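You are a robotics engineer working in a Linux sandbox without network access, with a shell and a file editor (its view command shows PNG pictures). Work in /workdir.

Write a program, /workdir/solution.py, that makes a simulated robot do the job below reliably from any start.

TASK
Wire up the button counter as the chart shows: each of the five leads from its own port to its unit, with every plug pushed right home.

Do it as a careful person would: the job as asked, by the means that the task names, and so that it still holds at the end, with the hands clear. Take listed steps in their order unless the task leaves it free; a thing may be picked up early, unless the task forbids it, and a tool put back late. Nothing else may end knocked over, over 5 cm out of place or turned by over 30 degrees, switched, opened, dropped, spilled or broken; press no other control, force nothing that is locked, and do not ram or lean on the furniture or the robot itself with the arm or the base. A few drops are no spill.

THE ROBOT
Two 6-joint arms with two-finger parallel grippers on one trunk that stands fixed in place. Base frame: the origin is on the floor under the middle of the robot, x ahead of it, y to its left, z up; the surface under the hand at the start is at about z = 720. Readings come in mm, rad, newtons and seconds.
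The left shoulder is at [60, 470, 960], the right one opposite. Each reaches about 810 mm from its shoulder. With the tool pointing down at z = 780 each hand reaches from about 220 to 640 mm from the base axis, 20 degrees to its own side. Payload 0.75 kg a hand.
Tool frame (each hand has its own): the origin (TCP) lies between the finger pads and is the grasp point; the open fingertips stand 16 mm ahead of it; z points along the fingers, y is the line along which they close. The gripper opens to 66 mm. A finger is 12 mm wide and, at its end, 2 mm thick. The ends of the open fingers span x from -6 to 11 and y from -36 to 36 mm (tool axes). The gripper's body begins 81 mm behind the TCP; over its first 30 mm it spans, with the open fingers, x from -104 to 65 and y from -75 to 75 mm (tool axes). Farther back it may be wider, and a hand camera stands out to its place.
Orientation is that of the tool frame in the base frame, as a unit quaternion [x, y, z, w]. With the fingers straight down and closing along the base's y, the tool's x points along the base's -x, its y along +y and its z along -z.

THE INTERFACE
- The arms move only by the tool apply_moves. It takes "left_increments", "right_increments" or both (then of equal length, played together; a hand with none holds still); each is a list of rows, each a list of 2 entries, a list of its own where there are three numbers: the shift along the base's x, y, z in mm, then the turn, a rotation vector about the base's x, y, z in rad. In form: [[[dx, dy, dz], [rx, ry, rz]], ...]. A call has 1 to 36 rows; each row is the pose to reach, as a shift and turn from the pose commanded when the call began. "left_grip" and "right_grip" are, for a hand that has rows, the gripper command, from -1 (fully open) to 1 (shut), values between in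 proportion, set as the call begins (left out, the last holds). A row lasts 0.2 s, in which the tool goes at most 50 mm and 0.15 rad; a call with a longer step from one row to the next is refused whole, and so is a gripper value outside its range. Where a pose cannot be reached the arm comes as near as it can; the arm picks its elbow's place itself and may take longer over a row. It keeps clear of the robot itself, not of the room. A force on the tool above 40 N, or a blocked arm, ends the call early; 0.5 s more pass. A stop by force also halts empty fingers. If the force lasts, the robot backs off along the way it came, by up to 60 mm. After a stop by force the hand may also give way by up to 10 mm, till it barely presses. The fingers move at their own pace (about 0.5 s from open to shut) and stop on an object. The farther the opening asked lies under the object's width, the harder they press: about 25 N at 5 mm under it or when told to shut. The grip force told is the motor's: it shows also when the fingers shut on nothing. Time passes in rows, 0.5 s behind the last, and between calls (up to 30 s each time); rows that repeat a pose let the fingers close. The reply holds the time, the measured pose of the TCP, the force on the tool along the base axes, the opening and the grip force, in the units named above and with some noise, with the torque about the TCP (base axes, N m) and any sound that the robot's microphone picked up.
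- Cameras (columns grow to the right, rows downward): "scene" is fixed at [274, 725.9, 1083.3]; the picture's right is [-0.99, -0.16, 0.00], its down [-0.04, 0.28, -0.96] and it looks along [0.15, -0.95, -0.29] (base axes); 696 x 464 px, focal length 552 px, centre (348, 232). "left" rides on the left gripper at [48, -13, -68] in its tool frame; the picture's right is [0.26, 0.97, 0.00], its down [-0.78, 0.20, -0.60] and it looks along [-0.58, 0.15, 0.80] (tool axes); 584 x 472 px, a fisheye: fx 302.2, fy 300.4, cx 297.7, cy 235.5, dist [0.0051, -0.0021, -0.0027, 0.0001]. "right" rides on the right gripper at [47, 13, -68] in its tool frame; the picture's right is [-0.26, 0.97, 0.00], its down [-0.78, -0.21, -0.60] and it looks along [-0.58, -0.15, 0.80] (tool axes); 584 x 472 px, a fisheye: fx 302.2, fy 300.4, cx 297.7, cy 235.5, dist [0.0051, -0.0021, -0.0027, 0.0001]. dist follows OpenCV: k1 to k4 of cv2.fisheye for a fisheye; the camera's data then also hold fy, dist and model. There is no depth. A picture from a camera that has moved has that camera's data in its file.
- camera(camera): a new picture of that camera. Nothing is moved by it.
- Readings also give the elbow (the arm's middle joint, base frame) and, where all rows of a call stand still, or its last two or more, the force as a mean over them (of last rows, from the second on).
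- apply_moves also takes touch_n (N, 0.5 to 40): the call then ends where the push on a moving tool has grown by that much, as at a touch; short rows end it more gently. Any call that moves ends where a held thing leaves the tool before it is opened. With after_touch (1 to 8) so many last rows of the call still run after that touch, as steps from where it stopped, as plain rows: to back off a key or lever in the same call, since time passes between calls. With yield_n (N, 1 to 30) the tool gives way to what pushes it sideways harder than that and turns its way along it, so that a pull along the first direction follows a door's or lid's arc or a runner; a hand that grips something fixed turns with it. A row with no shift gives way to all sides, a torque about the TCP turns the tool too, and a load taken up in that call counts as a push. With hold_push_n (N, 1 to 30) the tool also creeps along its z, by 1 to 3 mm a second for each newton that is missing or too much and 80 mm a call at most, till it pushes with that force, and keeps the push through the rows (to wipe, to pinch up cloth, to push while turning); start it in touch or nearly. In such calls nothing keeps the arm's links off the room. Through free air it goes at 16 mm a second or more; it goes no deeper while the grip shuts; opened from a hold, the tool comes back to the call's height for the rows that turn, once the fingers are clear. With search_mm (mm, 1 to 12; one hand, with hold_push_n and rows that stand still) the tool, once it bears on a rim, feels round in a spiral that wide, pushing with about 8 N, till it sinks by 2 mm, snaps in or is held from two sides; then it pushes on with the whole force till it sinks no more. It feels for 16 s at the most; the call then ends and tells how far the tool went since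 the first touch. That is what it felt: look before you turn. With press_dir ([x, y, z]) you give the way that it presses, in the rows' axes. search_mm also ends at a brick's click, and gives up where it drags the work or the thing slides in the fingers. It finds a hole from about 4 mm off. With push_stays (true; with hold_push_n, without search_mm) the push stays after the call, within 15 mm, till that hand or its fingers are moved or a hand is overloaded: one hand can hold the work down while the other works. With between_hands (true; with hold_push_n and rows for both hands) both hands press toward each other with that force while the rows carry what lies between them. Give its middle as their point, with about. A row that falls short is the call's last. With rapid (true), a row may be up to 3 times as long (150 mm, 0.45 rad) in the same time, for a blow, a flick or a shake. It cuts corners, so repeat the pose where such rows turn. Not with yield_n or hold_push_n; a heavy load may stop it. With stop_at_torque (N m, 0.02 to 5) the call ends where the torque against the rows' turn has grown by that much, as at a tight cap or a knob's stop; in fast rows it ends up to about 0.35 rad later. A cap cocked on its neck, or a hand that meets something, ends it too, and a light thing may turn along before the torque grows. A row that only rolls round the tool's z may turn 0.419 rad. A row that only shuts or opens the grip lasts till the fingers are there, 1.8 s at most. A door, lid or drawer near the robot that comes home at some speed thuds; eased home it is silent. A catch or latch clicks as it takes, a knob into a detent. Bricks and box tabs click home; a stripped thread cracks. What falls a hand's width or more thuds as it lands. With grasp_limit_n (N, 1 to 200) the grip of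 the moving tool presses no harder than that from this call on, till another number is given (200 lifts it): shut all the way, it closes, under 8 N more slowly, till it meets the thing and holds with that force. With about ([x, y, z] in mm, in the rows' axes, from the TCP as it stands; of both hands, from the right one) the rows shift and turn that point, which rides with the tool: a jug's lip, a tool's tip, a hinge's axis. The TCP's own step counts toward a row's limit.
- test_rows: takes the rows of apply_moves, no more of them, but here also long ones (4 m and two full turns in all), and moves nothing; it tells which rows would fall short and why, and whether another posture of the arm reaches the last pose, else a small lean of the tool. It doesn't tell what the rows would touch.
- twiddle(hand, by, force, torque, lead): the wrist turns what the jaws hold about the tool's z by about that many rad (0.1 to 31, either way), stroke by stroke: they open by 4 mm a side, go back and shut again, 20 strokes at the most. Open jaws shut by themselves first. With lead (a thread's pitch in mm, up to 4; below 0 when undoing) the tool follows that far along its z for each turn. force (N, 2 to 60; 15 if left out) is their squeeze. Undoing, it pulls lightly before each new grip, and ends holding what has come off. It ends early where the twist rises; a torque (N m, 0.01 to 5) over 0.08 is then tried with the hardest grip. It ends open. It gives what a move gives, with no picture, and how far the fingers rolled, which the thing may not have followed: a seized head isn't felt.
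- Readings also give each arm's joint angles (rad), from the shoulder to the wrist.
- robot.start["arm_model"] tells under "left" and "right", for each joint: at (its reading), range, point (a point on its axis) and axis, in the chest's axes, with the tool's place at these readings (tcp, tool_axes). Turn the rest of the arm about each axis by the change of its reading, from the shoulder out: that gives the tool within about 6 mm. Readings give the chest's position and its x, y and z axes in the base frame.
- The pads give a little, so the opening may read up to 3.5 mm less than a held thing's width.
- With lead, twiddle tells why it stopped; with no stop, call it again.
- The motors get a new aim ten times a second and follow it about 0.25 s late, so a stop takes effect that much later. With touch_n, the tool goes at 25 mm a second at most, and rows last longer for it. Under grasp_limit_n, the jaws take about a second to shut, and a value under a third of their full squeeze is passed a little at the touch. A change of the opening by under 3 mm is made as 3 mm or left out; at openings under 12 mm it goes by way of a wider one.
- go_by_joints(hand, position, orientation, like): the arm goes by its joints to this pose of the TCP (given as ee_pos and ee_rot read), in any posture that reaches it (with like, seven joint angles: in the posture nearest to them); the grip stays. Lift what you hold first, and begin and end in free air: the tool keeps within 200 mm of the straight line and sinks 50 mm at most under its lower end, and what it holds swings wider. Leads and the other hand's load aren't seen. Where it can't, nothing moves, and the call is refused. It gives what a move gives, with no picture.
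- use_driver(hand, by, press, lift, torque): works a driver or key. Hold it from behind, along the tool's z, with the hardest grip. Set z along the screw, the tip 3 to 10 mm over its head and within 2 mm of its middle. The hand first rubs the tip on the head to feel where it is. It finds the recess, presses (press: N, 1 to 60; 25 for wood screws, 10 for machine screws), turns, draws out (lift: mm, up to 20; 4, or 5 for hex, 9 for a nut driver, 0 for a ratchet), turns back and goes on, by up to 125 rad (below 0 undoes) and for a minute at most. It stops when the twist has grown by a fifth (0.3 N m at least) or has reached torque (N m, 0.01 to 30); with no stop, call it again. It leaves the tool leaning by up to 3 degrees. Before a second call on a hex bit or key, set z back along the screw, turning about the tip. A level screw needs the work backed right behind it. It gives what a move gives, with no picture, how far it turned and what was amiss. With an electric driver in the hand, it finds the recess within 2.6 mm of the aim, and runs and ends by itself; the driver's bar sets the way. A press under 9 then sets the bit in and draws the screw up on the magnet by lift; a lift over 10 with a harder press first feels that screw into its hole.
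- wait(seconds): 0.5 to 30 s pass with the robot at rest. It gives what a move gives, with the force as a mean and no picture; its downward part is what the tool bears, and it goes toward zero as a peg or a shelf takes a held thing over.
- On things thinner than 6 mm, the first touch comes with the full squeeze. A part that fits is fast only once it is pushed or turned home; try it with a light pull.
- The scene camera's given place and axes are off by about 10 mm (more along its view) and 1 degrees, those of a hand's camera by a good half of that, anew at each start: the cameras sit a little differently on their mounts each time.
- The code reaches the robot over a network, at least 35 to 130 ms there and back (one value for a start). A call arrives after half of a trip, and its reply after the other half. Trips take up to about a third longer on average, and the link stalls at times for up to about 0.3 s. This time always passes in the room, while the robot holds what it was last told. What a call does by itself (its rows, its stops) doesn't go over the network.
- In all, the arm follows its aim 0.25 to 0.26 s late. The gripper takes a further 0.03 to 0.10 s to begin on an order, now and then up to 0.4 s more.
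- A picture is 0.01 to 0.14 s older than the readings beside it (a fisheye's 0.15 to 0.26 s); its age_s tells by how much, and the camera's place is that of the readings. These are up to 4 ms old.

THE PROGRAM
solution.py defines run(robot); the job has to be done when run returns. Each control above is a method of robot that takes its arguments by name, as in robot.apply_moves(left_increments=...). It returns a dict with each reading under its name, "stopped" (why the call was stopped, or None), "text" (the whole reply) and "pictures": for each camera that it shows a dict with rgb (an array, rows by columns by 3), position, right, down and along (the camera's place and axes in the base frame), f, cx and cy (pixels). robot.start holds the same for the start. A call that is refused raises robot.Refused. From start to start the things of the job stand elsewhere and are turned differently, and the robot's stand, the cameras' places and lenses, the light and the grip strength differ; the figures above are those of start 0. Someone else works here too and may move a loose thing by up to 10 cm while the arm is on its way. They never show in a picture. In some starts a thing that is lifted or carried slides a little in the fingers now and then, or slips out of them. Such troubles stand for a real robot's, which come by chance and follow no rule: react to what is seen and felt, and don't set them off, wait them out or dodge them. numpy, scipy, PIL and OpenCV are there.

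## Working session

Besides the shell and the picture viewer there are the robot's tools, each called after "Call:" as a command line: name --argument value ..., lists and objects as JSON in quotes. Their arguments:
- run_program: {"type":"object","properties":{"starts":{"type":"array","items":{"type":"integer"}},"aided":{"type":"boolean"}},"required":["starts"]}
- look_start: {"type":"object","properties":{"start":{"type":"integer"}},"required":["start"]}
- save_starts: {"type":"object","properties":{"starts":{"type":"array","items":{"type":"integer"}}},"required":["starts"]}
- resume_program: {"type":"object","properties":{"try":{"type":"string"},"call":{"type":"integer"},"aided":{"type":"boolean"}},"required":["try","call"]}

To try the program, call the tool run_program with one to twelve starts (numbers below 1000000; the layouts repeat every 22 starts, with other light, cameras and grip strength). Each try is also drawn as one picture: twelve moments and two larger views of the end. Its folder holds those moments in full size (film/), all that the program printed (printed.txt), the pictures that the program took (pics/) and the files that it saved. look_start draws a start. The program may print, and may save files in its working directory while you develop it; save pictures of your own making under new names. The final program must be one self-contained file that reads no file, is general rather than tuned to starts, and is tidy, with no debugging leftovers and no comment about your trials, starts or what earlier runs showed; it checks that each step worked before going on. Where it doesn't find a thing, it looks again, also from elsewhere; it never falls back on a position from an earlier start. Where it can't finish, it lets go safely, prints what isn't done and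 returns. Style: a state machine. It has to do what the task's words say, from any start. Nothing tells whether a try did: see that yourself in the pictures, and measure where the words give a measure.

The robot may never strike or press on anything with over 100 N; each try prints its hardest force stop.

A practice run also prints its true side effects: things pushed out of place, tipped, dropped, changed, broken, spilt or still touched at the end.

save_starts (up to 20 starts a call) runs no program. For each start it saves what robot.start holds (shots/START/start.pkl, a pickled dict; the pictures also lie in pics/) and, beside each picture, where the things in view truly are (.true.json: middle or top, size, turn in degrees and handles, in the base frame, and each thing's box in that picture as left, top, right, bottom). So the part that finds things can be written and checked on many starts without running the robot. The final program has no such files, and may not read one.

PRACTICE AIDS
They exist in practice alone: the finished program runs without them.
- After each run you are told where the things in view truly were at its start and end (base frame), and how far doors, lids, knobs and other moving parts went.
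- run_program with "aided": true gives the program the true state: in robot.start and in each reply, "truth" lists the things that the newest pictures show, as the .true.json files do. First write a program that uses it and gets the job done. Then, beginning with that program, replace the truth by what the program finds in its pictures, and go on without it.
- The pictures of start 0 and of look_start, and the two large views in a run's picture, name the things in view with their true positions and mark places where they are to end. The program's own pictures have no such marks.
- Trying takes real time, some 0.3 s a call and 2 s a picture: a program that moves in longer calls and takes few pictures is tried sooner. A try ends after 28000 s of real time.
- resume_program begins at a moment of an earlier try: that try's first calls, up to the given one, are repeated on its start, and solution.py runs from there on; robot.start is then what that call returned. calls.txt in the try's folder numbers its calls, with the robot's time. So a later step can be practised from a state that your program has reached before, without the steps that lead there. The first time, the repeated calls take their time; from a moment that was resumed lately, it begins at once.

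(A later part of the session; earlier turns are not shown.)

```bash
cd /workdir; cat src/a_geometry.py src/b_board.py
```

```text
"""Wires up the button counter: five leads, each from its own port to its unit, with every plug pushed home.

The hands' cameras first find the board by the print on the units' fronts, which also teaches the errors
of the arms' readings. Then, plug by plug, the program finds it on the table by its colour, takes it,
measures how it sits in the fingers, feels it into its port and pushes till it snaps home. A plug that lies
awkwardly or under another lead is first laid somewhere handier. At the end every port is checked again.
The state machine is the class Job.
"""

from itertools import groupby, product
from typing import NamedTuple

import cv2
import numpy as np
from scipy.spatial.transform import Rotation

# ---------------------------------------------------------------- geometry
# Lengths are in mm. A pose is a 4 x 4 matrix.

UP = np.array([0.0, 0.0, 1.0])


def pose_of(rotation=np.eye(3), position=(0, 0, 0)):
    pose = np.eye(4)
    pose[:3, :3], pose[:3, 3] = rotation, position
    return pose


def shift(x=0.0, y=0.0, z=0.0):
    return pose_of(position=(x, y, z))


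def turn(yaw=0.0, pitch=0.0, roll=0.0):
    """A turn about z, then y, then x, in degrees."""
    return pose_of(Rotation.from_euler("ZYX", [yaw, pitch, roll], degrees=True).as_matrix())


def inv(pose):
    return pose_of(pose[:3, :3].T, -pose[:3, :3].T @ pose[:3, 3])


def apply(pose, points):
    return np.asarray(points, float) @ pose[:3, :3].T + pose[:3, 3]


def twist(step):
    """The pose that a shift and a rotation vector (six numbers) stand for."""
    return pose_of(cv2.Rodrigues(np.array(step[3:6], float))[0], step[:3])


def untwist(pose):
    return np.r_[pose[:3, 3], Rotation.from_matrix(pose[:3, :3]).as_rotvec()]


def unit(vectors):
    return vectors / (np.linalg.norm(vectors, axis=-1, keepdims=True) + 1e-12)


def heading(pose):
    """The direction of a pose's x axis on the table, in degrees."""
    return np.degrees(np.arctan2(pose[1, 0], pose[0, 0]))


def solve(residuals, start, spread, soft=1.0, rounds=6):
    """Robust Gauss-Newton fit of parameters that are expected within `spread` of zero.

    `residuals` gives one row for each measurement, in units of its noise.
    Returns the parameters, their covariance and the size of each row's misfit.
    """
    x, spread = np.array(start, float), np.asarray(spread, float)
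    for _ in range(rounds):
        r = residuals(x)
        r = r.reshape(len(r), -1)
        weight = np.repeat(1 / (1 + (r ** 2).sum(1) / soft ** 2), r.shape[1])
        jac = np.array([(residuals(x + 1e-3 * step).ravel() - r.ravel()) * 1e3 for step in np.diag(spread)])
        normal = (jac * weight) @ jac.T + np.eye(len(x))
        x -= spread * np.linalg.solve(normal, (jac * weight) @ r.ravel() + x / spread)
    r = residuals(x)
    return x, np.linalg.inv(normal) * np.outer(spread, spread), np.linalg.norm(r.reshape(len(r), -1), axis=1)


class Picture:
    """A hand camera's picture with its fisheye lens. Points are given in the camera's own frame."""

    def __init__(self, data):
        self.rgb = data["rgb"].astype(np.float32)
        self.grey, self.tints = self.rgb.mean(2), {}
        self.focal = np.array([data["f"], data["fy"]])
        self.centre = np.array([data["cx"], data["cy"]])
        self.dist = np.r_[np.asarray(data["dist"])[::-1], 1.0]
        axes = Rotation.from_matrix(np.array([data["right"], data["down"], data["along"]]).T)
        self.read_pose = pose_of(axes.as_matrix(), data["position"])

    def project(self, points):
        radius = np.hypot(points[..., 0], points[..., 1]) + 1e-9
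        angle = np.arctan2(radius, points[..., 2])
        bent = np.where(angle < 1.3, np.polyval(self.dist, angle ** 2), 2.0) * angle
        return points[..., :2] * (bent / radius)[..., None] * self.focal + self.centre

    def rays(self, pixels):
        flat = (np.asarray(pixels, float) - self.centre) / self.focal
        bent = np.linalg.norm(flat, axis=-1, keepdims=True) + 1e-9
        angle = bent
        for _ in range(4):
            angle = bent / np.polyval(self.dist, angle ** 2)
        return np.concatenate([flat * np.sin(angle) / bent, np.cos(angle)], -1)

    def shows(self, pixels, margin=4):
        """Which pixels lie inside both the frame and the lens's circle."""
        size = np.array(self.grey.shape[::-1])
        inside = np.all((pixels >= margin) & (pixels < size - margin), -1)
        return inside & (np.linalg.norm(pixels - self.centre, axis=-1) < 1.04 * self.focal[0] - margin)

    def sample(self, pixels, image=None):
        pixels = np.ascontiguousarray(pixels, np.float32)
        return cv2.remap(self.grey if image is None else image, pixels, None, cv2.INTER_LINEAR,
                         borderMode=cv2.BORDER_REPLICATE)


def summit(values):
    """The place of an array's highest value, to a fraction of a cell, and that value."""
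    index = np.unravel_index(np.argmax(values), values.shape)
    place = np.array(index, float)
    for axis, i in enumerate(index):
        if 0 < i < values.shape[axis] - 1:
            a, b, c = (values[index[:axis] + (i + k,) + index[axis + 1:]] for k in (-1, 0, 1))
            place[axis] += 0.5 * (a - c) / min(a - 2 * b + c, -1e-9)
    return place, float(values[index])


# ---------------------------------------------------------------- the board
# Board frame: the origin is the mouth of the POWER port, x runs into the units' common
# front plane, y to the left and z up.

PORT_HEIGHT = 45.5

# Strokes of the capitals printed on the units: advance and polylines, in percent of their height.
GLYPHS = {
    "A": (105, [[14, 6, 52, 94, 91, 6], [30, 33, 75, 33]]),
    "B": (105, [[20, 8, 20, 92, 65, 92, 80, 84, 82, 66, 62, 52, 20, 52],
                [62, 52, 84, 42, 88, 26, 80, 13, 62, 8, 20, 8]]),
    "C": (105, [[88, 72, 76, 88, 55, 93, 32, 87, 19, 68, 16, 50, 19, 32, 32, 13, 55, 7, 77, 13, 89, 30]]),
    "D": (105, [[20, 8, 20, 92, 52, 92, 76, 83, 88, 62, 88, 38, 76, 17, 52, 8, 20, 8]]),
    "E": (97, [[81, 92, 20, 92, 20, 8, 83, 8], [20, 51, 76, 51]]),
    "F": (89, [[75, 92, 20, 92, 20, 8], [20, 48, 73, 48]]),
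    "G": (113, [[90, 74, 78, 88, 56, 93, 32, 87, 19, 68, 16, 50, 19, 32, 33, 13, 58, 7,
                 80, 12, 94, 22, 94, 44, 64, 44]]),
    "I": (42, [[21, 8, 21, 92]]),
    "L": (89, [[20, 92, 20, 8, 76, 8]]),
    "N": (105, [[19, 8, 19, 92, 27, 92, 78, 8, 86, 8, 86, 92]]),
    "O": (113, [[56, 93, 32, 87, 19, 68, 16, 50, 19, 32, 32, 13, 56, 7,
                 81, 13, 94, 32, 97, 50, 94, 68, 81, 87, 56, 93]]),
    "P": (97, [[20, 8, 20, 92, 60, 92, 77, 85, 82, 68, 77, 51, 60, 43, 20, 43]]),
    "R": (105, [[20, 8, 20, 92, 65, 92, 82, 85, 87, 70, 82, 54, 65, 46, 20, 46], [62, 46, 88, 8]]),
    "S": (97, [[78, 77, 68, 90, 48, 94, 27, 89, 18, 74, 26, 60, 48, 52,
                72, 43, 81, 28, 72, 12, 48, 7, 25, 11, 15, 25]]),
    "T": (89, [[10, 92, 79, 92], [44, 92, 44, 8]]),
    "U": (105, [[19, 92, 19, 36, 26, 15, 52, 7, 79, 15, 86, 36, 86, 92]]),
    "W": (137, [[12, 92, 37, 8, 69, 92, 100, 8, 125, 92]]),
    "Y": (97, [[14, 92, 48, 44, 83, 92], [48, 44, 48, 8]]),
    " ": (40, []),
}
KERNING = {"AT": -11, "TA": -11, "TO": -3, "RY": -5}

# The print: text, middle (y, z), height of the letters, and +1 for light ink or -1 for dark.
WORDS = [
    ("IN", 344.9, 17.6, 8.5, 1), ("FEEDER", 344.8, -22.7, 9.63, 1),
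    ("OUT", 195.1, 17.65, 8.49, 1), ("GATE", 195.1, -22.7, 9.39, 1),
    ("GATE", 80.0, 17.7, 8.52, -1), ("FEEDER", 40.0, 17.65, 5.6, -1), ("POWER", 0.0, 17.65, 5.95, -1),
    ("PRINT", -39.9, 17.7, 7.54, -1), ("START", -80.0, 17.65, 6.98, -1), ("BUTTON COUNTER", 0.1, -22.75, 9.39, -1),
    ("OUT", -168.1, 17.65, 8.49, -1), ("START", -168.2, -22.75, 9.38, -1),
    ("USB", -268.1, 17.65, 8.49, 1), ("LABELS", -268.1, -22.7, 9.36, 1),
    ("OUT", -374.9, 17.65, 8.47, 1), ("BATTERY", -374.9, -22.7, 8.44, 1),
]

# What the hand has to keep clear of: the range in x and y and the top of the board, the units,
# the things that stand on them, the chart, the sieves beside the board, and the wall at the table's end.
OBSTACLES = np.array([
    [-9, 200, -420, 415, -33], [0, 200, -408, 400, 32], [25, 200, -310, -140, 65], [25, 200, 150, 400, 90],
    [8, 200, 285, 403, 90], [135, 300, -200, 200, 300], [-300, 0, 430, 600, -10], [-300, 100, 580, 900, 100],
    [-600, 300, -900, -592, 900],
])


class Panel:
    """The print on the units' fronts, by which a camera finds where it is."""

    CELL, LEFT, TOP = 0.125, 440.0, 50.0

    def __init__(self):
        self.ink = np.zeros((800, 7200), np.float32)
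        self.words, self.letters = [], []
        for text, y, z, height, sign in WORDS:
            scale = height / 100
            advances = [GLYPHS[c][0] + KERNING.get(text[i:i + 2], 0) for i, c in enumerate(text)]
            left = y + sum(advances) * scale / 2
            first = 0
            for word in text.split():
                half = sum(advances[first:first + len(word)]) * scale / 2
                self.words.append((left - sum(advances[:first]) * scale - half, z, half + 0.5, height / 2 + 2))
                first += len(word) + 1
            for letter, advance in zip(text, advances):
                width, strokes = GLYPHS[letter]
                for stroke in strokes:
                    self._draw(np.c_[left - np.array(stroke[::2]) * scale, z + (np.array(stroke[1::2]) - 50) * scale],
                               0.19 * height, sign)
                if strokes:
                    self.letters.append((left - width * scale / 2, z, max(width, 90) * scale / 2, height / 2 + 1.2))
                left -= advance * scale

    def _draw(self, line, thickness, sign):
        cells = np.round(([self.LEFT, self.TOP] - line) / self.CELL * 16).astype(np.int32)
        cv2.polylines(self.ink, [cells], False, sign, int(round(thickness / self.CELL)), shift=4)

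    def _template(self, ys, zs, blur):
        """The print at these places, blurred by so many mm along y and z."""
        columns, rows = (self.LEFT - ys) / self.CELL, (self.TOP - zs) / self.CELL
        c0, r0 = int(columns[0]) - 40, int(rows[0]) - 40
        patch = self.ink[r0:int(rows[-1]) + 42, c0:int(columns[-1]) + 42]
        patch = cv2.GaussianBlur(patch, (0, 0), blur[0] / self.CELL, sigmaY=blur[1] / self.CELL)
        return cv2.remap(patch, *np.meshgrid(np.float32(columns - c0), np.float32(rows - r0)), cv2.INTER_LINEAR)

    def _likeness(self, picture, view, mark, reach, cell):
        """How well a mark matches the picture at each shift within reach; None where it can't be seen."""
        y, z, half_width, half_height = mark
        probe = picture.project(apply(view, [[0, y, z], [0, y + 1, z], [0, y, z + 1]]))
        across, upward = probe[1] - probe[0], probe[2] - probe[0]
        area = abs(across[0] * upward[1] - across[1] * upward[0]) + 1e-9
        grain = np.array([np.linalg.norm(upward), np.linalg.norm(across)]) / area
        if not picture.shows(probe[0], 8) or grain.max() > 1.7:
            return None
        n = int(np.ceil(reach / cell))
        ny, nz = int(half_width / cell) + n, int(half_height / cell) + n
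        ys, zs = y - cell * np.arange(-ny, ny + 1), z - cell * np.arange(-nz, nz + 1)
        plane = np.stack(np.broadcast_arrays(0.0, ys[None, :], zs[:, None]), -1)
        seen = picture.sample(picture.project(apply(view, plane)))
        template = self._template(ys[n:-n], zs[n:-n], np.maximum(0.8 * grain, 0.5 * cell))
        return cv2.matchTemplate(seen, template, cv2.TM_CCOEFF_NORMED)

    def _match(self, picture, camera, marks, reach, cell, least):
        """The marks that are found within reach of where they are expected: board points and pixels."""
        view, points, places = inv(camera), [], []
        for mark in marks:
            likeness = self._likeness(picture, view, mark, reach, cell)
            if likeness is None:
                continue
            place, score = summit(likeness)
            n = len(likeness) // 2
            if score > least and np.abs(place - n).max() < n:
                points.append([0, mark[0], mark[1]])
                places.append([0, mark[0] - (place[1] - n) * cell, mark[1] - (place[0] - n) * cell])
        points, places = np.reshape(points, (-1, 3)), np.reshape(places, (-1, 3))
        return points, picture.project(apply(view, places))

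    def vote(self, picture, camera, reach):
        """Slides the camera along the fronts to where most words agree. Returns their support and its pose."""
        view = inv(camera)
        maps = [self._likeness(picture, view, word, reach, 1.0) for word in self.words]
        maps = [cv2.dilate(np.maximum(m - 0.4, 0), np.ones((5, 7))) * word[2] ** 0.5
                for m, word in zip(maps, self.words) if m is not None]
        if not maps:
            return 0.0, camera
        total = cv2.GaussianBlur(sum(maps), (0, 0), 1.5)
        place, support = summit(total)
        down, right = place - len(total) // 2
        return support, shift(0, right, down) @ camera

    def register(self, picture, camera, spread, stages):
        """Refines a camera's pose in the board frame. Returns it with the letters that bear it out.

        `spread` is how far off the pose may be (mm, rad); each stage names marks and how far to seek them.
        """
        step, points, pixels = np.zeros(6), np.zeros((0, 3)), np.zeros((0, 2))
        for marks, reach in stages:
            points, pixels = self._match(picture, camera @ twist(step), marks, reach, 0.25 + reach / 20, 0.72)
            if not len(points):
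                continue
            for noise in (0.25 * reach + 1, 0.3):
                step, _, misfit = solve(
                    lambda x: (picture.project(apply(inv(camera @ twist(x)), points)) - pixels) / noise,
                    step, np.repeat(spread, 3), soft=2.0, rounds=4)
            points, pixels = points[misfit < 4], pixels[misfit < 4]
        return camera @ twist(step), points, pixels

    def search(self, picture, camera, reach, turned):
        """Finds a camera's pose from a guess that may be off by up to `reach` and be `turned` by so many degrees."""
        offsets = product(np.arange(-reach, reach + 1, 12), np.arange(-reach // 60 + 1, reach // 60 + 1) * 60,
                          np.arange(-turned, turned + 1, 6))
        guesses = [shift(*camera[:3, 3] + [x, y, 0]) @ turn(yaw) @ pose_of(camera[:3, :3]) for x, y, yaw in offsets]
        votes = sorted((self.vote(picture, guess, 45) for guess in guesses), key=lambda vote: -vote[0])
        stages = [(self.words, 8), (self.words, 8), (self.letters, 3), (self.letters, 1.5)]
        fits = [self.register(picture, pose, (20, 0.1), stages) for _, pose in votes[:3 + reach // 8]]
        return max(fits, key=lambda fit: len(fit[1]))
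```

```bash
cd /workdir; cat src/c_arm.py
```

```text
# ---------------------------------------------------------------- the arms

def hand_pose(x, y, z, yaw=0.0, lean=0.0):
    """The tool's pose with the fingers pointing down, and `lean` degrees forward along the heading `yaw`."""
    return shift(x, y, z) @ turn(yaw, 180 - lean)


def loft(*sections):
    """Points that fill a solid of rectangular sections, each given as z and its ranges in x and y."""
    shares = np.linspace(0, 1, 4)
    layers = np.vstack([np.linspace(a, b, 4) for a, b in zip(sections, sections[1:])])
    return np.array([[x0 + u * (x1 - x0), y0 + v * (y1 - y0), z]
                     for z, x0, x1, y0, y1 in layers for u in shares for v in shares])


FINGER = loft((17.7, -1.3, 9, 0, 2.8), (-16, -13, 15.3, 0, 17), (-40, -27, 32, 0, 33), (-72, -27, 32, 0, 33))
PALM = np.vstack([loft((-72, -22, 22, -78, 78), (-100, -22, 22, -78, 78)),
                  loft((-50, 30, 65, -35, 35), (-100, 30, 65, -35, 35)),
                  loft((-97, -115, 0, -28, 28), (-138, -115, 0, -28, 28)),
                  loft((-140, -42, 42, -42, 42), (-240, -42, 42, -42, 42))])


def fingers(opening):
    """Points of both fingers in the tool frame."""
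    return [(FINGER + [0, opening / 2, 0]) * [1, side, 1] for side in (1, -1)]


def collides(tool, opening, obstacles=OBSTACLES):
    """Whether the hand at this pose comes too near an obstacle, or its palm touches the table."""
    if apply(tool, PALM)[:, 2].min() < -PORT_HEIGHT:
        return True
    shape = np.vstack(fingers(opening) + [PALM])
    margin = (1.5 + 0.04 * (18 - shape[:, 2]))[:, None]
    x, y, z = apply(tool, shape).T[..., None]
    x0, x1, y0, y1, top = obstacles.T
    return bool(((x > x0 - margin) & (x < x1) & (y > y0 - margin) & (y < y1 + margin) & (z < top + margin)).any())


class Linkage:
    """The six joints of one arm, in the base frame."""

    JOINTS = [0, 1, 3, 4, 5, 6]
    SCALE = np.array([1, 1, 1, 200, 200, 200.0])

    def __init__(self, start, side):
        model = {name: np.array(value, float) for name, value in start["arm_model"][side].items()}
        chest = pose_of(Rotation.from_matrix(np.transpose(start["chest axes"])).as_matrix(), start["chest position"])
        self.at, self.range = model["at"][self.JOINTS], model["range"][self.JOINTS]
        self.points = apply(chest, model["point"][self.JOINTS])
        self.axes = unit(model["axis"][self.JOINTS] @ chest[:3, :3].T)
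        self.tool = chest @ pose_of(Rotation.from_matrix(model["tool_axes"].T).as_matrix(), model["tcp"])
        self.wrist = apply(inv(self.tool), self.points[4])
        self.screws = np.zeros((6, 4, 4))
        self.screws[:, :3, :3] = np.cross(np.eye(3), self.axes[:, None])
        self.screws[:, :3, 3] = np.cross(self.points, self.axes)

    def forward(self, angles):
        """The tool's pose, with the joints' axes and a point on each; also for many postures at once."""
        change = (angles - self.at)[..., None, None]
        links = np.eye(4) + np.sin(change) * self.screws + (1 - np.cos(change)) * (self.screws @ self.screws)
        for i in range(1, 6):
            links[..., i, :, :] = links[..., i - 1, :, :] @ links[..., i, :, :]
        axes = (links[..., :3, :3] @ self.axes[..., None])[..., 0]
        points = (links[..., :3, :3] @ self.points[..., None])[..., 0] + links[..., :3, 3]
        return links[..., 5, :, :] @ self.tool, axes, points

    def loads(self, angles):
        """The lever, in m, with which the hand's weight bears on each joint."""
        tool, axes, points = self.forward(angles)
        hand = tool[..., None, :3, 3] - 110 * tool[..., None, :3, 2]
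        return (np.cross(hand - points, -UP) * axes).sum(-1) / 1000

    def bearing(self, tool):
        """The direction from the shoulder to the wrist, and the tool's heading against it, in rad."""
        x, y, _ = apply(tool, self.wrist) - self.points[1]
        side = complex(tool[0, 1], tool[1, 1])
        return np.arctan2(y, x), np.angle(side / complex(-y, x))

    def inverse(self, tool, angles=None):
        """The posture that comes nearest to a pose, and by how many mm it misses."""
        if angles is None:
            angles = np.array([0, 0.5, 1.1, 0, 1.3, 0])
            swing, roll = np.subtract(self.bearing(tool), self.bearing(self.tool))
            angles[[0, 5]] = self.at[[0, 5]] + [swing, roll] * np.sign(self.axes[[0, 5], 2])
        for _ in range(25):
            pose, axes, points = self.forward(angles)
            miss = self.SCALE * np.r_[tool[:3, 3] - pose[:3, 3], cv2.Rodrigues(tool[:3, :3] @ pose[:3, :3].T)[0][:, 0]]
            if miss @ miss < 1e-3:
                break
            jac = np.c_[np.cross(axes, pose[:3, 3] - points), axes] * self.SCALE
            step = np.linalg.solve(jac @ jac.T + 50 * np.eye(6), jac @ miss)
            angles = np.clip(angles + step * min(1, 0.4 / np.abs(step).max()), *self.range.T)
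        return angles, np.linalg.norm(miss)


class Arm:
    """One arm with its hand and camera. Poses are true ones, in the board frame."""

    PLAY = np.array([5.5, 11.5, 8.0, 3.0, 2.5, 6.0]) / 1000
    SAG = np.array([0.0, 42.0, 34.0, 80.0, 80.0, 0.0]) / 1000
    STIFFNESS = np.array([75.0, 200, 200, 60, 80, 40])
    # A command that lies farther than this from the tool counts as a blocked arm.
    LONGEST_WINDUP = 79.0
    # The front (x) and top (z) of the robot's stand in the base frame, and what has to stay out of it.
    STAND, SHAPE = (180.0, 868.0), np.vstack(fingers(26) + [PALM])
    SIGHTINGS_NEEDED = 5
    # How large its errors may be: the joints' offsets and sag, and the camera's seat on the hand.
    ERRORS = np.r_[np.full(6, 0.035), 0.001, 0.03, 0.03, 0.05, 0.05, 0.05, 5, 5, 8, np.full(3, 0.01)]

    def __init__(self, rig, side):
        start = rig.robot.start
        self.rig, self.side, self.sign = rig, side, 1 if side == "left" else -1
        self.linkage = Linkage(start, side)
        self.errors, self.lag, self.slack = np.zeros(len(self.ERRORS)), np.zeros(6), np.zeros(6)
        self.lens = Picture(start["pictures"][side])
        self.mount = inv(self.linkage.tool) @ self.lens.read_pose
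        self.sightings = []
        self._read(start)

    def _read(self, reply):
        self.reply = reply
        self.width, self.squeeze = reply[self.side + "_grip_width"], reply[self.side + "_grasp_force"]
        self.force = np.array(reply[self.side + "_force"], float)
        tool = pose_of(Rotation.from_quat(reply[self.side + "_ee_rot"]).as_matrix(), reply[self.side + "_ee_pos"])
        self.angles = self.linkage.inverse(tool, np.array(reply[self.side + "_joint angles"])[Linkage.JOINTS])[0]

    def _bend(self, angles, errors):
        return errors[:6] + errors[6:12] * self.linkage.loads(angles)

    def camera_in_base(self, angles, errors):
        return self.linkage.forward(angles + self._bend(angles, errors))[0] @ self.mount @ twist(errors[12:])

    @property
    def seat(self):
        """The camera's pose in the tool frame."""
        return self.mount @ twist(self.errors[12:])

    @property
    def pose(self):
        return inv(self.rig.board) @ self.linkage.forward(self.angles + self._bend(self.angles, self.errors))[0]

    def posture(self, pose):
        """The joints' readings at a pose, and by how many mm they miss it."""
        angles, miss = self.linkage.inverse(self.rig.board @ pose)
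        return angles - self._bend(angles, self.errors), miss

    def strain(self, pose):
        """0 for a pose within easy reach, 1 at the limit of what is safely reached, more beyond."""
        wrist = apply(self.rig.board @ pose, self.linkage.wrist) - self.linkage.points[1]
        stretch = (np.linalg.norm(wrist) - 540) / 48
        if stretch > 1.3:
            return stretch
        angles, miss = self.posture(pose)
        if (apply(self._command(angles, 0), self.SHAPE)[:, ::2] < self.STAND).all(1).any():
            return np.inf
        spare = np.minimum(angles - self.linkage.range[:, 0], self.linkage.range[:, 1] - angles)
        return max(0, miss, stretch, (0.4 - spare[[0, 1, 3, 4, 5]].min()) / 0.3, (0.55 - angles[4]) / 0.3,
                   (abs(angles[3]) - 1.3) / 0.6)

    def _command(self, angles, lag):
        """The pose to command so that the joints rest at these readings."""
        return self.linkage.forward(angles + lag - self.SAG * self.linkage.loads(angles))[0]

    def _run(self, path, lags, opening=None, **options):
        """One call: a row for each posture, aimed beyond it by its lag. False if it was stopped."""
        before, first = self.angles, self._command(self.angles, self.lag)
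        rows = [[(pose[:3, 3] - first[:3, 3]).tolist(), untwist(pose @ inv(first))[3:].tolist()]
                for pose in self._command(np.array(path), np.array(lags))]
        if opening is not None:
            options[self.side + "_grip"] = 1 - opening / 33
        self._read(self.rig.robot.apply_moves(**{self.side + "_increments": rows}, **options))
        if "measured" in (self.reply["stopped"] or ""):
            self.lag = self.SAG * self.linkage.loads(self.angles)
        elif self.reply["stopped"]:
            self.lag = np.clip(self.lag + self.angles - before, -self.PLAY, self.PLAY) / 2
        else:
            self.lag = path[-1] + lags[-1] - self.angles
        return not self.reply["stopped"]

    def _line(self, start, end, pace, ease):
        """Postures between two others that keep the tool on a straight line, `pace` mm apart."""
        poses = self.linkage.forward(np.array([start, end]))[0]
        length = max(np.linalg.norm(poses[1, :3, 3] - poses[0, :3, 3]), 2.8 * pace * np.linalg.norm(end - start), 0.1)
        tail = [length - rest for rest in (0.45 * pace, 0.1 * pace, 0) if rest == 0 or ease and length > 2 * rest]
        shares = np.r_[np.linspace(0, tail[0], int(tail[0] / pace) + 2)[1:], tail[1:]][:, None] / length
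        path, places = start + shares * (end - start), poses[0, :3, 3] + shares * (poses[1, :3, 3] - poses[0, :3, 3])
        for _ in range(3):
            tools, axes, points = self.linkage.forward(path)
            jac = np.cross(axes[:, :3], tools[:, None, :3, 3] - points[:, :3]).swapaxes(1, 2)
            path[:, :3] += np.linalg.solve(jac, (places - tools[:, :3, 3])[..., None])[..., 0]
        return list(path)

    def _drag(self, lag, change):
        """How far the joints trail their aim after a change of their angles, through friction."""
        way = np.sign(change) * (np.abs(change) > 0.05 * self.PLAY)
        return np.where(way != 0, way * np.maximum(way * lag, 0.85 * self.PLAY), lag)

    def move(self, *poses, pace=32.0, **options):
        """Goes through the poses, aiming beyond them by the joints' friction. False if it was stopped."""
        self.lag = np.clip(self.lag, -1.3 * self.PLAY, 1.3 * self.PLAY)
        line = [self.angles]
        for pose in poses:
            line += self._line(line[-1], self.posture(pose)[0], pace, pose is poses[-1])
        states = [np.array([self.angles, self.lag])]
        for angles in line[1:]:
            lag = self._drag(states[-1][1], angles - states[-1][0])
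            step = untwist(inv(self._command(*states[-1])) @ self._command(angles, lag))
            parts = int(max(np.linalg.norm(step[:3]) / 46, np.linalg.norm(step[3:]) / 0.138)) + 1
            states += list(np.linspace(states[-1], [angles, lag], parts + 1)[1:])
        states = np.array(states[1:] + states[-1:])
        done = all(self._run(*states[i:i + 36].swapaxes(0, 1), **options) for i in range(0, len(states), 36))
        self.slack = np.clip(self.lag, -self.PLAY, self.PLAY)
        return done

    def travel(self, pose, height=70.0, **options):
        """Goes up, over and down to a pose. False if it didn't get there."""
        ends = [self.pose, pose]
        if np.linalg.norm(untwist(inv(pose) @ self.pose) * [1, 1, 1, 100, 100, 100]) < 50:
            ends = []
        way = [shift(z=height - end[2, 3]) @ end for end in ends if end[2, 3] < height - 5]
        if self.move(*way, pose, pace=42, **options) and not self.reached(pose):
            self.move(pose)
        return self.reached(pose)

    def reached(self, pose):
        return np.linalg.norm(self.pose[:3, 3] - pose[:3, 3]) < 12

    def press(self, poses, point, force):
        """Goes through the poses, a row each, while it pushes with a force along the board's x at a point.

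        The joints are soft, so each is wound up by what its share of that force bends it.
        """
        states = [np.array([self.angles, self.lag])]
        for pose in poses:
            angles = self.posture(pose)[0]
            _, axes, points = self.linkage.forward(angles)
            levers = np.cross(axes, apply(self.rig.board, point) - points) @ self.rig.board[:3, 0] / 1000
            give = levers / self.STIFFNESS
            softness = np.linalg.norm((self._command(angles, give) - self._command(angles, 0))[:3, 3])
            self.slack = self._drag(self.slack, angles - states[-1][0]) if force else np.zeros(6)
            state = np.array([angles, self.slack + give * min(force, self.LONGEST_WINDUP / softness)])
            parts = 1 + int(np.abs((state - states[-1]).sum(0)).max() / (0.04 if len(states) == 1 else 0.1))
            states += list(np.linspace(states[-1], state, parts + 1)[1:])
        return self._run(*np.array(states[1:] + states[-1:]).swapaxes(0, 1))

    def grip(self, opening):
        """Moves the fingers alone."""
        return self._run([self.angles] * 3, [self.lag] * 3, opening)

    def look(self):
        """A picture, which also knows the posture it was taken in and where the fingers leave it free."""
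        picture = Picture(self.rig.robot.camera(camera=self.side)["pictures"][self.side])
        picture.angles = self.linkage.inverse(picture.read_pose @ inv(self.mount), self.angles)[0]
        picture.arm, picture.free = self, np.ones_like(picture.grey)
        for finger in fingers(self.width):
            pixels = picture.project(apply(inv(self.seat), finger[finger[:, 2] > -41]))
            cv2.fillConvexPoly(picture.free, cv2.convexHull(pixels.astype(np.int32)), 0)
        picture.free[330:] = 0
        picture.free = cv2.erode(picture.free, np.ones((11, 11)))
        return picture

    def camera(self, picture):
        return inv(self.rig.board) @ self.camera_in_base(picture.angles, self.errors)


class Rig:
    """Both arms and the board, with the errors of their readings learnt from sightings of the print."""

    USUAL_BOARD = shift(520, -70, 720 + PORT_HEIGHT)
    BOARD_SPREAD = [100, 100, 5, 0.2]

    def __init__(self, robot):
        self.robot, self.panel = robot, Panel()
        self.board_offset = np.zeros(4)
        self.arms = [Arm(self, "right"), Arm(self, "left")]

    def _board(self, offset):
        return self.USUAL_BOARD @ twist([*offset[:3], 0, 0, offset[3]])

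    @property
    def board(self):
        return self._board(self.board_offset)

    def calibrate(self):
        """Fits the board's place and the arms' errors to all sightings."""
        batches = []
        for arm, part in zip(self.arms, np.split(np.arange(4, 4 + 2 * len(Arm.ERRORS)), 2)):
            if arm.sightings:
                angles, points, pixels = zip(*arm.sightings)
                index = np.repeat(np.arange(len(points)), [len(p) for p in points])
                batches.append((arm, part, np.array(angles), index, np.vstack(points), np.vstack(pixels)))

        def residuals(x):
            rows = []
            for arm, part, angles, index, points, pixels in batches:
                cameras = arm.camera_in_base(angles, x[part])[index]
                rays = np.einsum("nij,ni->nj", cameras[:, :3, :3], apply(self._board(x), points) - cameras[:, :3, 3])
                rows.append(arm.lens.project(rays) - pixels)
            return np.vstack(rows)

        x = np.concatenate([self.board_offset] + [arm.errors for arm in self.arms])
        spread = np.concatenate([self.BOARD_SPREAD] + [Arm.ERRORS for _ in self.arms])
        for soft in (30, 2):
            x = solve(residuals, x, spread, soft, rounds=2)[0]
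        self.board_offset = x[:4]
        self.arms[0].errors, self.arms[1].errors = np.split(x[4:], 2)

    def sight(self, picture):
        """Finds the print in a picture and learns from it. Returns how many letters were found."""
        arm, panel = picture.arm, self.panel
        camera, known = arm.camera(picture), len(arm.sightings)
        if known >= Arm.SIGHTINGS_NEEDED:
            found, least = panel.register(picture, camera, (2, 0.01), [(panel.letters, 3), (panel.letters, 1.5)]), 3
        elif known:
            found, least = panel.search(picture, camera, 12, 6 if known < 3 else 0), 11
        else:
            found, least = panel.search(picture, camera, 48 if self.board_offset.any() else 72, 6), 22
        _, points, pixels = found
        if len(points) >= least:
            arm.sightings.append((picture.angles, points, pixels))
            self.calibrate()
        return len(points)
```

```bash
cd /workdir; cat src/d_plugs.py
```

```text
# ---------------------------------------------------------------- the leads
# Plug frame: the origin is the middle of the body's front, where the pin starts; x runs along the pin.

BODY_LENGTH, BODY_HEIGHT, BODY_ROUNDING, BOOT_END, BOOT_WIDTH = 31.7, 12.0, 2.4, 42, 6.5
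BODY_MIDDLE = shift(-BODY_LENGTH / 2)
LYING = BODY_HEIGHT / 2 - PORT_HEIGHT

# The stretch of a lead that matters for taking its plug, in mm behind the plug's front.
TRAIL = np.arange(-30, 291)


class Port(NamedTuple):
    name: str
    y: float

    @property
    def on_unit(self):
        return abs(self.y) > 100


class Lead(NamedTuple):
    colour: str
    hue: tuple
    width: float
    pin: float
    keyed: bool
    length: float
    ports: tuple
    height: float = BODY_HEIGHT

    @property
    def on_side(self):
        """The same lead with the shape that its plug has when it lies on its side."""
        return self._replace(width=self.height, height=self.width)

    def rise(self, pose):
        """How much higher than a flat one a plug's axis lies when it is rolled as in this pose."""
        flats = np.array([self.width, self.height]) / 2 - BODY_ROUNDING
        return flats @ np.abs(pose[2, 1:3]) - flats[1]


# The wiring as the chart gives it: each lead's two sockets, left one first, with their places along the fronts.
LEADS = [
    Lead("blue", (-0.44, -0.12, 0.56), 12.9, 14, False, 330, (Port("light gate", 195.1), Port("GATE", 80.0))),
    Lead("red", (0.70, -0.32, -0.38), 12.9, 30, False, 480, (Port("bowl feeder", 344.8), Port("FEEDER", 40.0))),
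    Lead("black", (), 12.6, 10, False, 560, (Port("POWER", 0.0), Port("battery", -374.9))),
    Lead("green", (-0.29, 0.44, -0.16), 16.8, 9, True, 440, (Port("PRINT", -40.0), Port("label printer", -268.1))),
    Lead("yellow", (0.44, 0.22, -0.66), 12.9, 14, False, 300, (Port("START", -80.0), Port("start key", -168.1))),
]


def at_port(port, x=0.0, y=0.0, z=0.0, roll=0.0):
    """A plug's pose that is so far from home in a port."""
    return shift(x, port.y + y, z) @ turn(0, 0, roll)


def tint(picture, lead, shade=0.6):
    """How much each pixel looks like a lead's colour, from 0 to 1. Black is darker than `shade` of what's around."""
    key = lead.hue or shade
    if key not in picture.tints:
        pixels = picture.rgb[::4, ::4].reshape(-1, 3)
        greyish = pixels[np.ptp(pixels, axis=1) < 0.3 * pixels.max(1)]
        bright = greyish[greyish.sum(1) > np.percentile(greyish.sum(1), 70)]
        light = picture.rgb / np.median(bright, axis=0)
        if lead.hue:
            grey = light.mean(2, keepdims=True)
            chroma, hue = (light - grey) / (grey + 0.05) / np.linalg.norm(lead.hue), unit(np.array(lead.hue))
            along = chroma @ hue
            likeness = (along - 1.6 * np.linalg.norm(chroma - along[..., None] * hue, axis=2) - 0.2) / 0.35
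        else:
            around = cv2.blur(cv2.dilate(light.min(2), np.ones((41, 41))), (21, 21))
            likeness = np.minimum((shade - light.max(2) / np.clip(around, 0.4, 1.1)) / 0.2,
                                  (0.14 - np.ptp(light, axis=2)) / 0.05)
        picture.tints[key] = np.clip(likeness, 0, 1).astype(np.float32)
    return picture.tints[key]


def outline(lead, eye, held):
    """Points on a plug's outline as seen from `eye`, with the outward direction at each."""
    half = np.array([BODY_LENGTH, lead.width, lead.height]) / 2 - BODY_ROUNDING
    middle = BODY_MIDDLE[:3, 3]
    seen_from, points, normals = eye - middle, [], []
    for along, i, j in ((0, 1, 2), (1, 2, 0), (2, 0, 1)):
        for side_i, side_j in ((-1, -1), (-1, 1), (1, -1), (1, 1)):
            if (side_i * seen_from[i] > half[i]) == (side_j * seen_from[j] > half[j]):
                continue
            corner = np.roll([0, side_i, side_j], along) * half
            shares = np.linspace(-0.9, 0.9, 12 if along == 0 else 6)
            if along == 0 and held and side_i * seen_from[1] > 0:
                shares = np.linspace(-1, -0.7, 4)
            if along == 1 and side_j < 0 and side_i < 0:
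                shares = np.array([-1, -0.9, 0.9, 1])
            normal = unit(np.cross(np.eye(3)[along], corner - seen_from))
            normal *= np.sign(normal @ corner)
            points.append(middle + corner + np.outer(shares, np.eye(3)[along] * half) + BODY_ROUNDING * normal)
            normals.append(np.tile(normal, (len(shares), 1)))
    back = np.linspace(5, 9.5, 4)[:, None]
    for normal in unit(np.cross([[1, 0, 0], [-1, 0, 0]], eye)):
        points.append((BODY_LENGTH + back) * [-1, 0, 0] + normal * (4.15 - 0.145 * back))
        normals.append(np.tile(normal, (len(back), 1)))
    return np.vstack(points), np.vstack(normals)


def find_edges(picture, lead, view, points, normals, reach):
    """Seeks the rim of a lead's colour across an outline. Returns pixels, outward directions and which were found."""
    seen = apply(view, points)
    pixels = picture.project(seen)
    along = np.cross(seen, normals @ view[:3, :3].T)
    along = unit(picture.project(seen + 0.2 * unit(along)) - pixels)
    outward = along[:, ::-1] * [-1, 1]
    outward *= np.sign(((picture.project(apply(view, points + 0.2 * normals)) - pixels) * outward).sum(1))[:, None]
    line = pixels[:, None] + np.arange(-reach - 3, reach + 3.1, 0.5)[:, None] * outward[:, None]
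    colour = sum(picture.sample(line + k * along[:, None], picture.rgb) for k in (-1, 0, 1)) / 3
    likeness, grey = picture.sample(line, tint(picture, lead)), colour.mean(2)
    if lead.hue:
        falls = np.clip(2 * (likeness[:, :-12] - likeness[:, 12:]) - 0.4, 0, 1)
    else:
        falls = likeness[:, :-12] * np.clip((grey[:, 12:] - grey[:, :-12]) / (grey[:, :-12] + 10), 0, 1)
    peaks = [summit(row) for row in np.linalg.norm(colour[:, 8:-4] - colour[:, 4:-8], axis=2) * falls]
    offset = np.array([place[0] / 2 - reach for place, _ in peaks])
    found = (np.array([height for _, height in peaks]) > 10) & (np.abs(offset) < reach) & picture.shows(pixels)
    return pixels + offset[:, None] * outward, outward, found


def fit_plug(picture, camera, lead, guess, spread, held=False):
    """Fits a plug's outline in a picture, starting from a guess that is off by about `spread` (mm, degrees).

    Returns its pose, in the frame of `camera` and `guess`, and the share of its outline that was seen there.
    The seventh parameter of the fit is by how many pixels the lens's blur moves all edges outward.
    """
    step, spread = np.zeros(7), np.r_[spread[:3], np.radians(spread[3:]), 0.6 if held else 0.2]

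    def plug(x):
        return guess @ BODY_MIDDLE @ twist(x) @ inv(BODY_MIDDLE)

    scale = picture.focal[0] / np.linalg.norm((inv(camera) @ guess @ BODY_MIDDLE)[:3, 3])
    for reach in np.maximum(np.round(np.array([5, 3.5, 2, 1, 0.6]) * scale), 2):
        view = inv(camera) @ plug(step)
        points, normals = outline(lead, inv(view)[:3, 3], held)
        pixels, outward, found = find_edges(picture, lead, view, points, normals, reach)
        if found.sum() < 8:
            return guess, 0.0
        noise = max(0.8, 0.2 * reach)

        def residuals(x):
            misses = picture.project(apply(inv(camera) @ plug(x), points)) - pixels
            return ((misses * outward).sum(1)[found] + x[6]) / noise

        step, _, misfit = solve(residuals, step, spread, soft=1.0, rounds=3)
    return plug(step), float((misfit * noise < 0.9).sum() / len(points))


def fit_lying(picture, camera, lead, guess, spread):
    """Fits a plug on the table. A flat, keyed one may have been rolled over by the twist in its cable."""
    fits = [fit_plug(picture, camera, lead, guess, spread)]
    if lead.keyed and fits[0][1] < 0.7:
        for roll in (90, -40, 40):
            rolled = guess @ turn(0, 0, roll)
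            rise = lead.rise(rolled) - lead.rise(guess)
            fits.append(fit_plug(picture, camera, lead, shift(z=rise) @ rolled, spread))
    return max(fits, key=lambda fit: fit[1])


def fit_held(picture, lead, hold):
    """Fits a plug that is in the fingers. Returns its pose in the tool and the share of its outline that was seen.

    The opening tells whether it is held on its side, flat or by its edges. A plug that doesn't fit
    where it is expected is sought where it may have slid or tilted to.
    """
    arm, hold = picture.arm, unrolled(hold)
    shape = lead.on_side if arm.width < BODY_HEIGHT - 0.55 else lead
    rolls, give = ((0,), 1) if arm.width < shape.width else ((-35, 35), 12)
    best, most = hold, 0.0
    for slip, pitch in product((0, -7, 7), (0, -15, 15)):
        for roll in rolls:
            guess = hold @ BODY_MIDDLE @ shift(slip) @ turn(0, pitch, roll) @ inv(BODY_MIDDLE)
            pose, share = fit_plug(picture, arm.seat, shape, guess, [1.5, 1.2, 1.2, give, 3, 1], held=True)
            if share > most + (0.08 if slip or pitch else 0) and abs(pose[1, 3]) < 4.5:
                best, most = pose, share
        if most > (0.72 if lead.hue else 0.55):
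            break
    return best if lead.keyed and give > 1 else unrolled(best), most


def fit_held_by_boot(picture, lead, hold):
    """The same for a plug that is held by its round boot, on which it may be rolled by any angle."""
    fits = [fit_plug(picture, picture.arm.seat, lead, hold @ turn(0, 0, roll), [2, 2, 2, 10, 4, 3])
            for roll in (0, -25, 25, -50, 50)]
    return max(fits, key=lambda fit: fit[1] - 0.1 * np.linalg.norm(untwist(inv(hold) @ fit[0])[3:]))


def unrolled(hold):
    """A plug's pose in the tool as if it lay flat against the pads."""
    return hold @ turn(0, 0, np.degrees(np.arctan2(hold[1, 2], hold[1, 1])))


def fit_seated(picture, lead, home):
    """Fits a plug that is more or less far in the port where its pose would be `home`. None if none is seen there."""
    camera = picture.arm.camera(picture)
    guesses = [home @ shift(-x) @ turn(0, 0, roll)
               for x in range(0, lead.pin, 5) for roll in ((0,) if lead.keyed else (0, 45))]
    pose, share = max((fit_plug(picture, camera, lead, guess, [3, 1, 0.7, 9, 2, 2]) for guess in guesses),
                      key=lambda fit: fit[1])
    return pose if share > 0.4 else None


def vacant(picture, camera, lead, port):
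    """Whether a picture plainly shows that no plug of a lead stands in a port."""
    pixels = picture.project(apply(inv(camera) @ at_port(port), [[[-back, 0, 0] for back in range(8, 30, 3)]]))
    in_view = picture.shows(pixels).all() and picture.sample(pixels, picture.free).min() > 0.5
    return in_view and picture.sample(pixels, tint(picture, lead)).mean() < 0.3


def end_for_end(picture, camera, pose):
    """Whether a black plug lies the other way round than a pose says: its pin is brighter than its boot."""
    ends = [[[x, 0, 1] for x in range(3, 13)], [[-BODY_LENGTH - x, 0, 1] for x in range(3, 13)]]
    pin, boot = picture.sample(picture.project(apply(inv(camera) @ pose, ends))).mean(1)
    return pin < boot


def draped(picture, lead, hold):
    """Whether another lead lies across a plug that is in the fingers."""
    pixels = picture.project(apply(inv(picture.arm.seat) @ hold, [[[-back, 0, 2] for back in range(42)]]))
    others = np.max([picture.sample(pixels, tint(picture, other, 0.44)) for other in LEADS if other is not lead], 0)
    return (others * picture.sample(pixels, picture.free) > 0.6).sum() > 2


def plug_pattern(lead, degrees):
    """Weights that answer to a plug seen from above: its colour on body and boot, none beside or before it."""
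    y, x = np.meshgrid(*[np.arange(-32, 33.0)] * 2)
    angle = np.radians(degrees)
    along, across = x * np.cos(angle) + y * np.sin(angle), np.abs(y * np.cos(angle) - x * np.sin(angle))
    half = lead.width / 2
    parts = [((np.abs(along) < 14) & (across < half - 1), 0.75), ((along < -17) & (along > -29) & (across < 2.5), 0.25),
             ((np.abs(along) < 28) & (across > half + 2.5) & (across < half + 6), -0.6),
             ((along > 19) & (along < 26) & (across < 4), -0.3)]
    return sum(part * (weight / part.sum()) for part, weight in parts).astype(np.float32)


class Plug:
    """A loose plug as it was last seen. It is not `fitted` if only its lead's colour tells of it."""

    def __init__(self, lead, pose, score=0.0):
        self.lead, self.pose, self.score, self.fitted = lead, pose, score, score > 0
        self.middle = (pose @ BODY_MIDDLE)[:3, 3]
        height = self.middle[2] - lead.keyed * lead.rise(pose)
        height = LYING if height < LYING + 3 else height - 0.5
        self.lying = shift(*self.middle[:2], height) @ turn(heading(pose)) @ inv(BODY_MIDDLE)
        self.flat = height == LYING and abs(pose[2, 0]) < 0.1
        self.inspected = False

    def near(self, point, within):
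        return np.linalg.norm(self.middle[:2] - point[:2]) < within

    @property
    def peril(self):
        """0 for a plug that lies well away from the table's near edge, 1 or more for one that may be pushed over it."""
        return np.clip((Table.EDGE + 72 - self.middle[0]) / 25, 0, 1.5)


class Table:
    """What the cameras have shown of the table: a map of each lead's colour in cells of 1 mm, and the loose plugs."""

    CORNER, SIZE = np.array([-340, -620]), (340, 1060)
    EDGE, BOARD_EDGE = -300, -11

    def __init__(self):
        self.cells = np.dstack([*(np.indices(self.SIZE) + self.CORNER[:, None, None]), np.full(self.SIZE, LYING - 1)])
        x, y = self.cells[..., 0], self.cells[..., 1]
        self.top = (self.EDGE < x) & (x < self.BOARD_EDGE) & (-595 < y) & (y < 430)
        self.maps = {lead: np.zeros(self.SIZE, np.float32) for lead in LEADS}
        self.unshaded = {lead: np.zeros(self.SIZE, np.float32) for lead in LEADS}
        self.patterns = {lead: [plug_pattern(lead, degrees) for degrees in range(0, 360, 10)] for lead in LEADS}
        self.plugs = []

    def read(self, image, points):
        """A map's values at these points."""
        cells = np.float32(points[..., 1::-1] - self.CORNER[::-1])
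        return cv2.remap(image, cells.reshape(len(cells), -1, 2), None, cv2.INTER_LINEAR).reshape(cells.shape[:-1])

    def others(self, lead):
        """A map of all leads but one, in which shadows don't pass for the black one."""
        return np.max([self.unshaded[other] for other in LEADS if other is not lead], axis=0)

    def plugs_of(self, lead):
        return [plug for plug in self.plugs if plug.lead is lead]

    def forget(self, lead):
        """A lead has been moved: it has to be found again, and the others looked at before they are taken."""
        self.maps[lead][:] = self.unshaded[lead][:] = 0
        self.plugs = [plug for plug in self.plugs if plug.lead is not lead]
        for plug in self.plugs:
            plug.inspected = False

    def update(self, picture, camera, wanted):
        """Learns from a picture. `wanted` gives the ports that each lead has yet to be plugged into."""
        rays = self.cells - camera[:3, 3]
        pixels = picture.project(rays @ camera[:3, :3])
        visible = picture.shows(pixels) & (picture.sample(pixels, picture.free) > 0.5)
        visible &= (np.hypot(rays[..., 0], rays[..., 1]) < -1.5 * rays[..., 2]) & (self.cells[..., 0] < -5)
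        for lead in LEADS:
            colour = picture.sample(pixels, tint(picture, lead)) * visible
            self.maps[lead][visible] = colour[visible]
            self.unshaded[lead][visible] = (picture.sample(pixels, tint(picture, lead, 0.44)) * self.top)[visible]
            seated = [port for port in lead.ports if port not in wanted[lead]]
            found = self._find(picture, camera, lead, colour, seated) if wanted[lead] else []
            found = [plug for plug in sorted(found, key=lambda plug: -plug.score) if self._whole(plug, visible)]
            found = [plug for i, plug in enumerate(found) if not any(plug.near(p.middle, 16) for p in found[:i])]
            self._merge(lead, found, len(wanted[lead]))

    def _whole(self, plug, visible):
        """Whether both ends of a plug are in view, or its pin's end lies against the board."""
        ends = apply(plug.pose, [[10, 0, 0], [-BODY_LENGTH - 10, 0, 0]])
        return np.all((self.read(np.float32(visible), ends) > 0.5) | [ends[0, 0] > -7, False])

    def _merge(self, lead, found, count):
        """Keeps the best sightings of a lead's plugs, and forgets those whose colour has gone from their place."""
        for old in self.plugs_of(lead):
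            if self.read(self.maps[lead], apply(old.pose, [[-x, 0, 0] for x in range(4, 30, 3)])).mean() > 0.3:
                if old.inspected or not any(old.near(plug.middle, 25) for plug in found):
                    found = [plug for plug in found if not old.near(plug.middle, 25)] + [old]
        found.sort(key=lambda plug: -plug.score)
        self.plugs = [plug for plug in self.plugs if plug.lead is not lead] + found[:count]

    def _find(self, picture, camera, lead, colour, seated):
        """The plugs in one picture's map of a colour, but for those that are seated in a port."""
        thick = cv2.blur(colour, (9, 9)) - 0.6 * cv2.blur(colour, (41, 41))
        padded, eye, spread = np.pad(colour, 46), camera[:3, 3], [4, 4, 1.5, 6, 4, 9]
        for _ in range(8):
            row, column = np.unravel_index(np.argmax(thick), thick.shape)
            if thick[row, column] < 0.4:
                break
            cv2.circle(thick, (int(column), int(row)), 18, 0, -1)
            patch = padded[row:row + 93, column:column + 93]
            place, likeness = summit(np.array([cv2.matchTemplate(patch, p, cv2.TM_CCORR) for p in self.patterns[lead]]))
            middle = np.r_[self.CORNER + [row, column] + place[1:] - 14, LYING]
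            aloft = middle + (eye - middle) * LYING / (LYING - eye[2])
            if likeness < 0.5 or any(np.hypot(aloft[0] + 18, aloft[1] - port.y) < 20 for port in seated):
                continue
            guess = shift(*middle) @ turn(10 * place[0]) @ inv(BODY_MIDDLE)
            pose, share = fit_lying(picture, camera, lead, guess, spread)
            if not lead.hue and end_for_end(picture, camera, pose):
                pose, share = fit_lying(picture, camera, lead, pose @ shift(-BODY_LENGTH) @ turn(180), spread)
            if share > 0.5 and likeness + share > 1.2:
                yield Plug(lead, pose, likeness + share)

    def trail(self, plug):
        """Follows a lead from its plug. Returns a point and the direction toward the plug for each mm in TRAIL."""
        ridge, bends = cv2.GaussianBlur(self.maps[plug.lead], (0, 0), 1.5), np.array([0, -1, 1, -2, 2, -4, 4]) * 0.07
        straight = apply(plug.lying, [[-back, 0, 0] for back in range(TRAIL[0], 41 if plug.fitted else 11, 5)])
        paths = np.c_[straight[:, :2], np.full(len(straight), np.radians(heading(plug.lying)))][None]
        scores, knots = np.zeros(1), np.arange(TRAIL[0], TRAIL[-1] + 5, 5)
        while paths.shape[1] < len(knots):
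            angles = paths[:, -1, 2:] + bends
            steps = np.dstack([paths[:, -1, :1] - 5 * np.cos(angles), paths[:, -1, 1:2] - 5 * np.sin(angles), angles])
            gains = (scores[:, None] + self.read(ridge, steps) - 3 * bends ** 2).ravel()
            best = np.argsort(-gains)[:60]
            paths, scores = np.hstack([paths[best // len(bends)], steps.reshape(-1, 1, 3)[best]]), gains[best]
        x, y, angle = (np.interp(TRAIL, knots, values) for values in paths[0].T)
        angle = np.convolve(np.pad(angle, 7, "edge"), np.ones(15) / 15, "valid")
        return np.c_[x, y], np.c_[np.cos(angle), np.sin(angle)]

    def align(self, lead, spot):
        """Shifts and turns a pose onto the nearest stretch of a lead. Returns it, or None if there is none."""
        along, across = np.meshgrid(np.arange(-12, 13, 3), [0, -7, 7], indexing="ij")
        stretch, options = np.dstack([along, across, 0 * along]), []
        for y, yaw in product(range(-22, 23), range(-40, 41, 8)):
            pose = spot @ shift(0, y) @ turn(yaw)
            middle, *flanks = self.read(self.maps[lead], apply(pose, stretch)).mean(0)
            options.append((middle - max(flanks) - abs(y) / 100 - abs(yaw) / 400, pose))
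        score, pose = max(options, key=lambda option: option[0])
        return pose if score > 0.3 else None

    def trace_end(self, lead, known=None):
        """Follows a lead's colour from a known point, across short breaks, and takes its end for a hidden plug."""
        colour, places, end = self.unshaded[lead], self.cells[..., :2], None
        _, labels, sizes, _ = cv2.connectedComponentsWithStats(np.uint8(colour - cv2.blur(colour, (25, 25)) > 0.3))
        cable = np.uint8((sizes[labels, cv2.CC_STAT_AREA] > 50) & (labels > 0))
        left = cv2.dilate(cable, np.ones((13, 13)))
        known = places.reshape(-1, 2)[np.argmax(cable)] if known is None else known[:2]
        front = left & (np.linalg.norm(places - known, axis=2) < 70)
        while front.any():
            left, end = left - front, front
            front = left & cv2.dilate(end, np.ones((7, 7)))
            if not front.any():
                front = left & cv2.dilate(end, np.ones((71, 71)))
        if end is not None:
            tip = places[end > 0].mean(0)
            near = places[cable > 0][np.argsort(np.linalg.norm(places[cable > 0] - tip, axis=1))[:120]]
            x, y = near[:15].mean(0) - near.mean(0)
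            self.plugs.append(Plug(lead, shift(*near[:15].mean(0), LYING) @ turn(np.degrees(np.arctan2(y, x)))))
```

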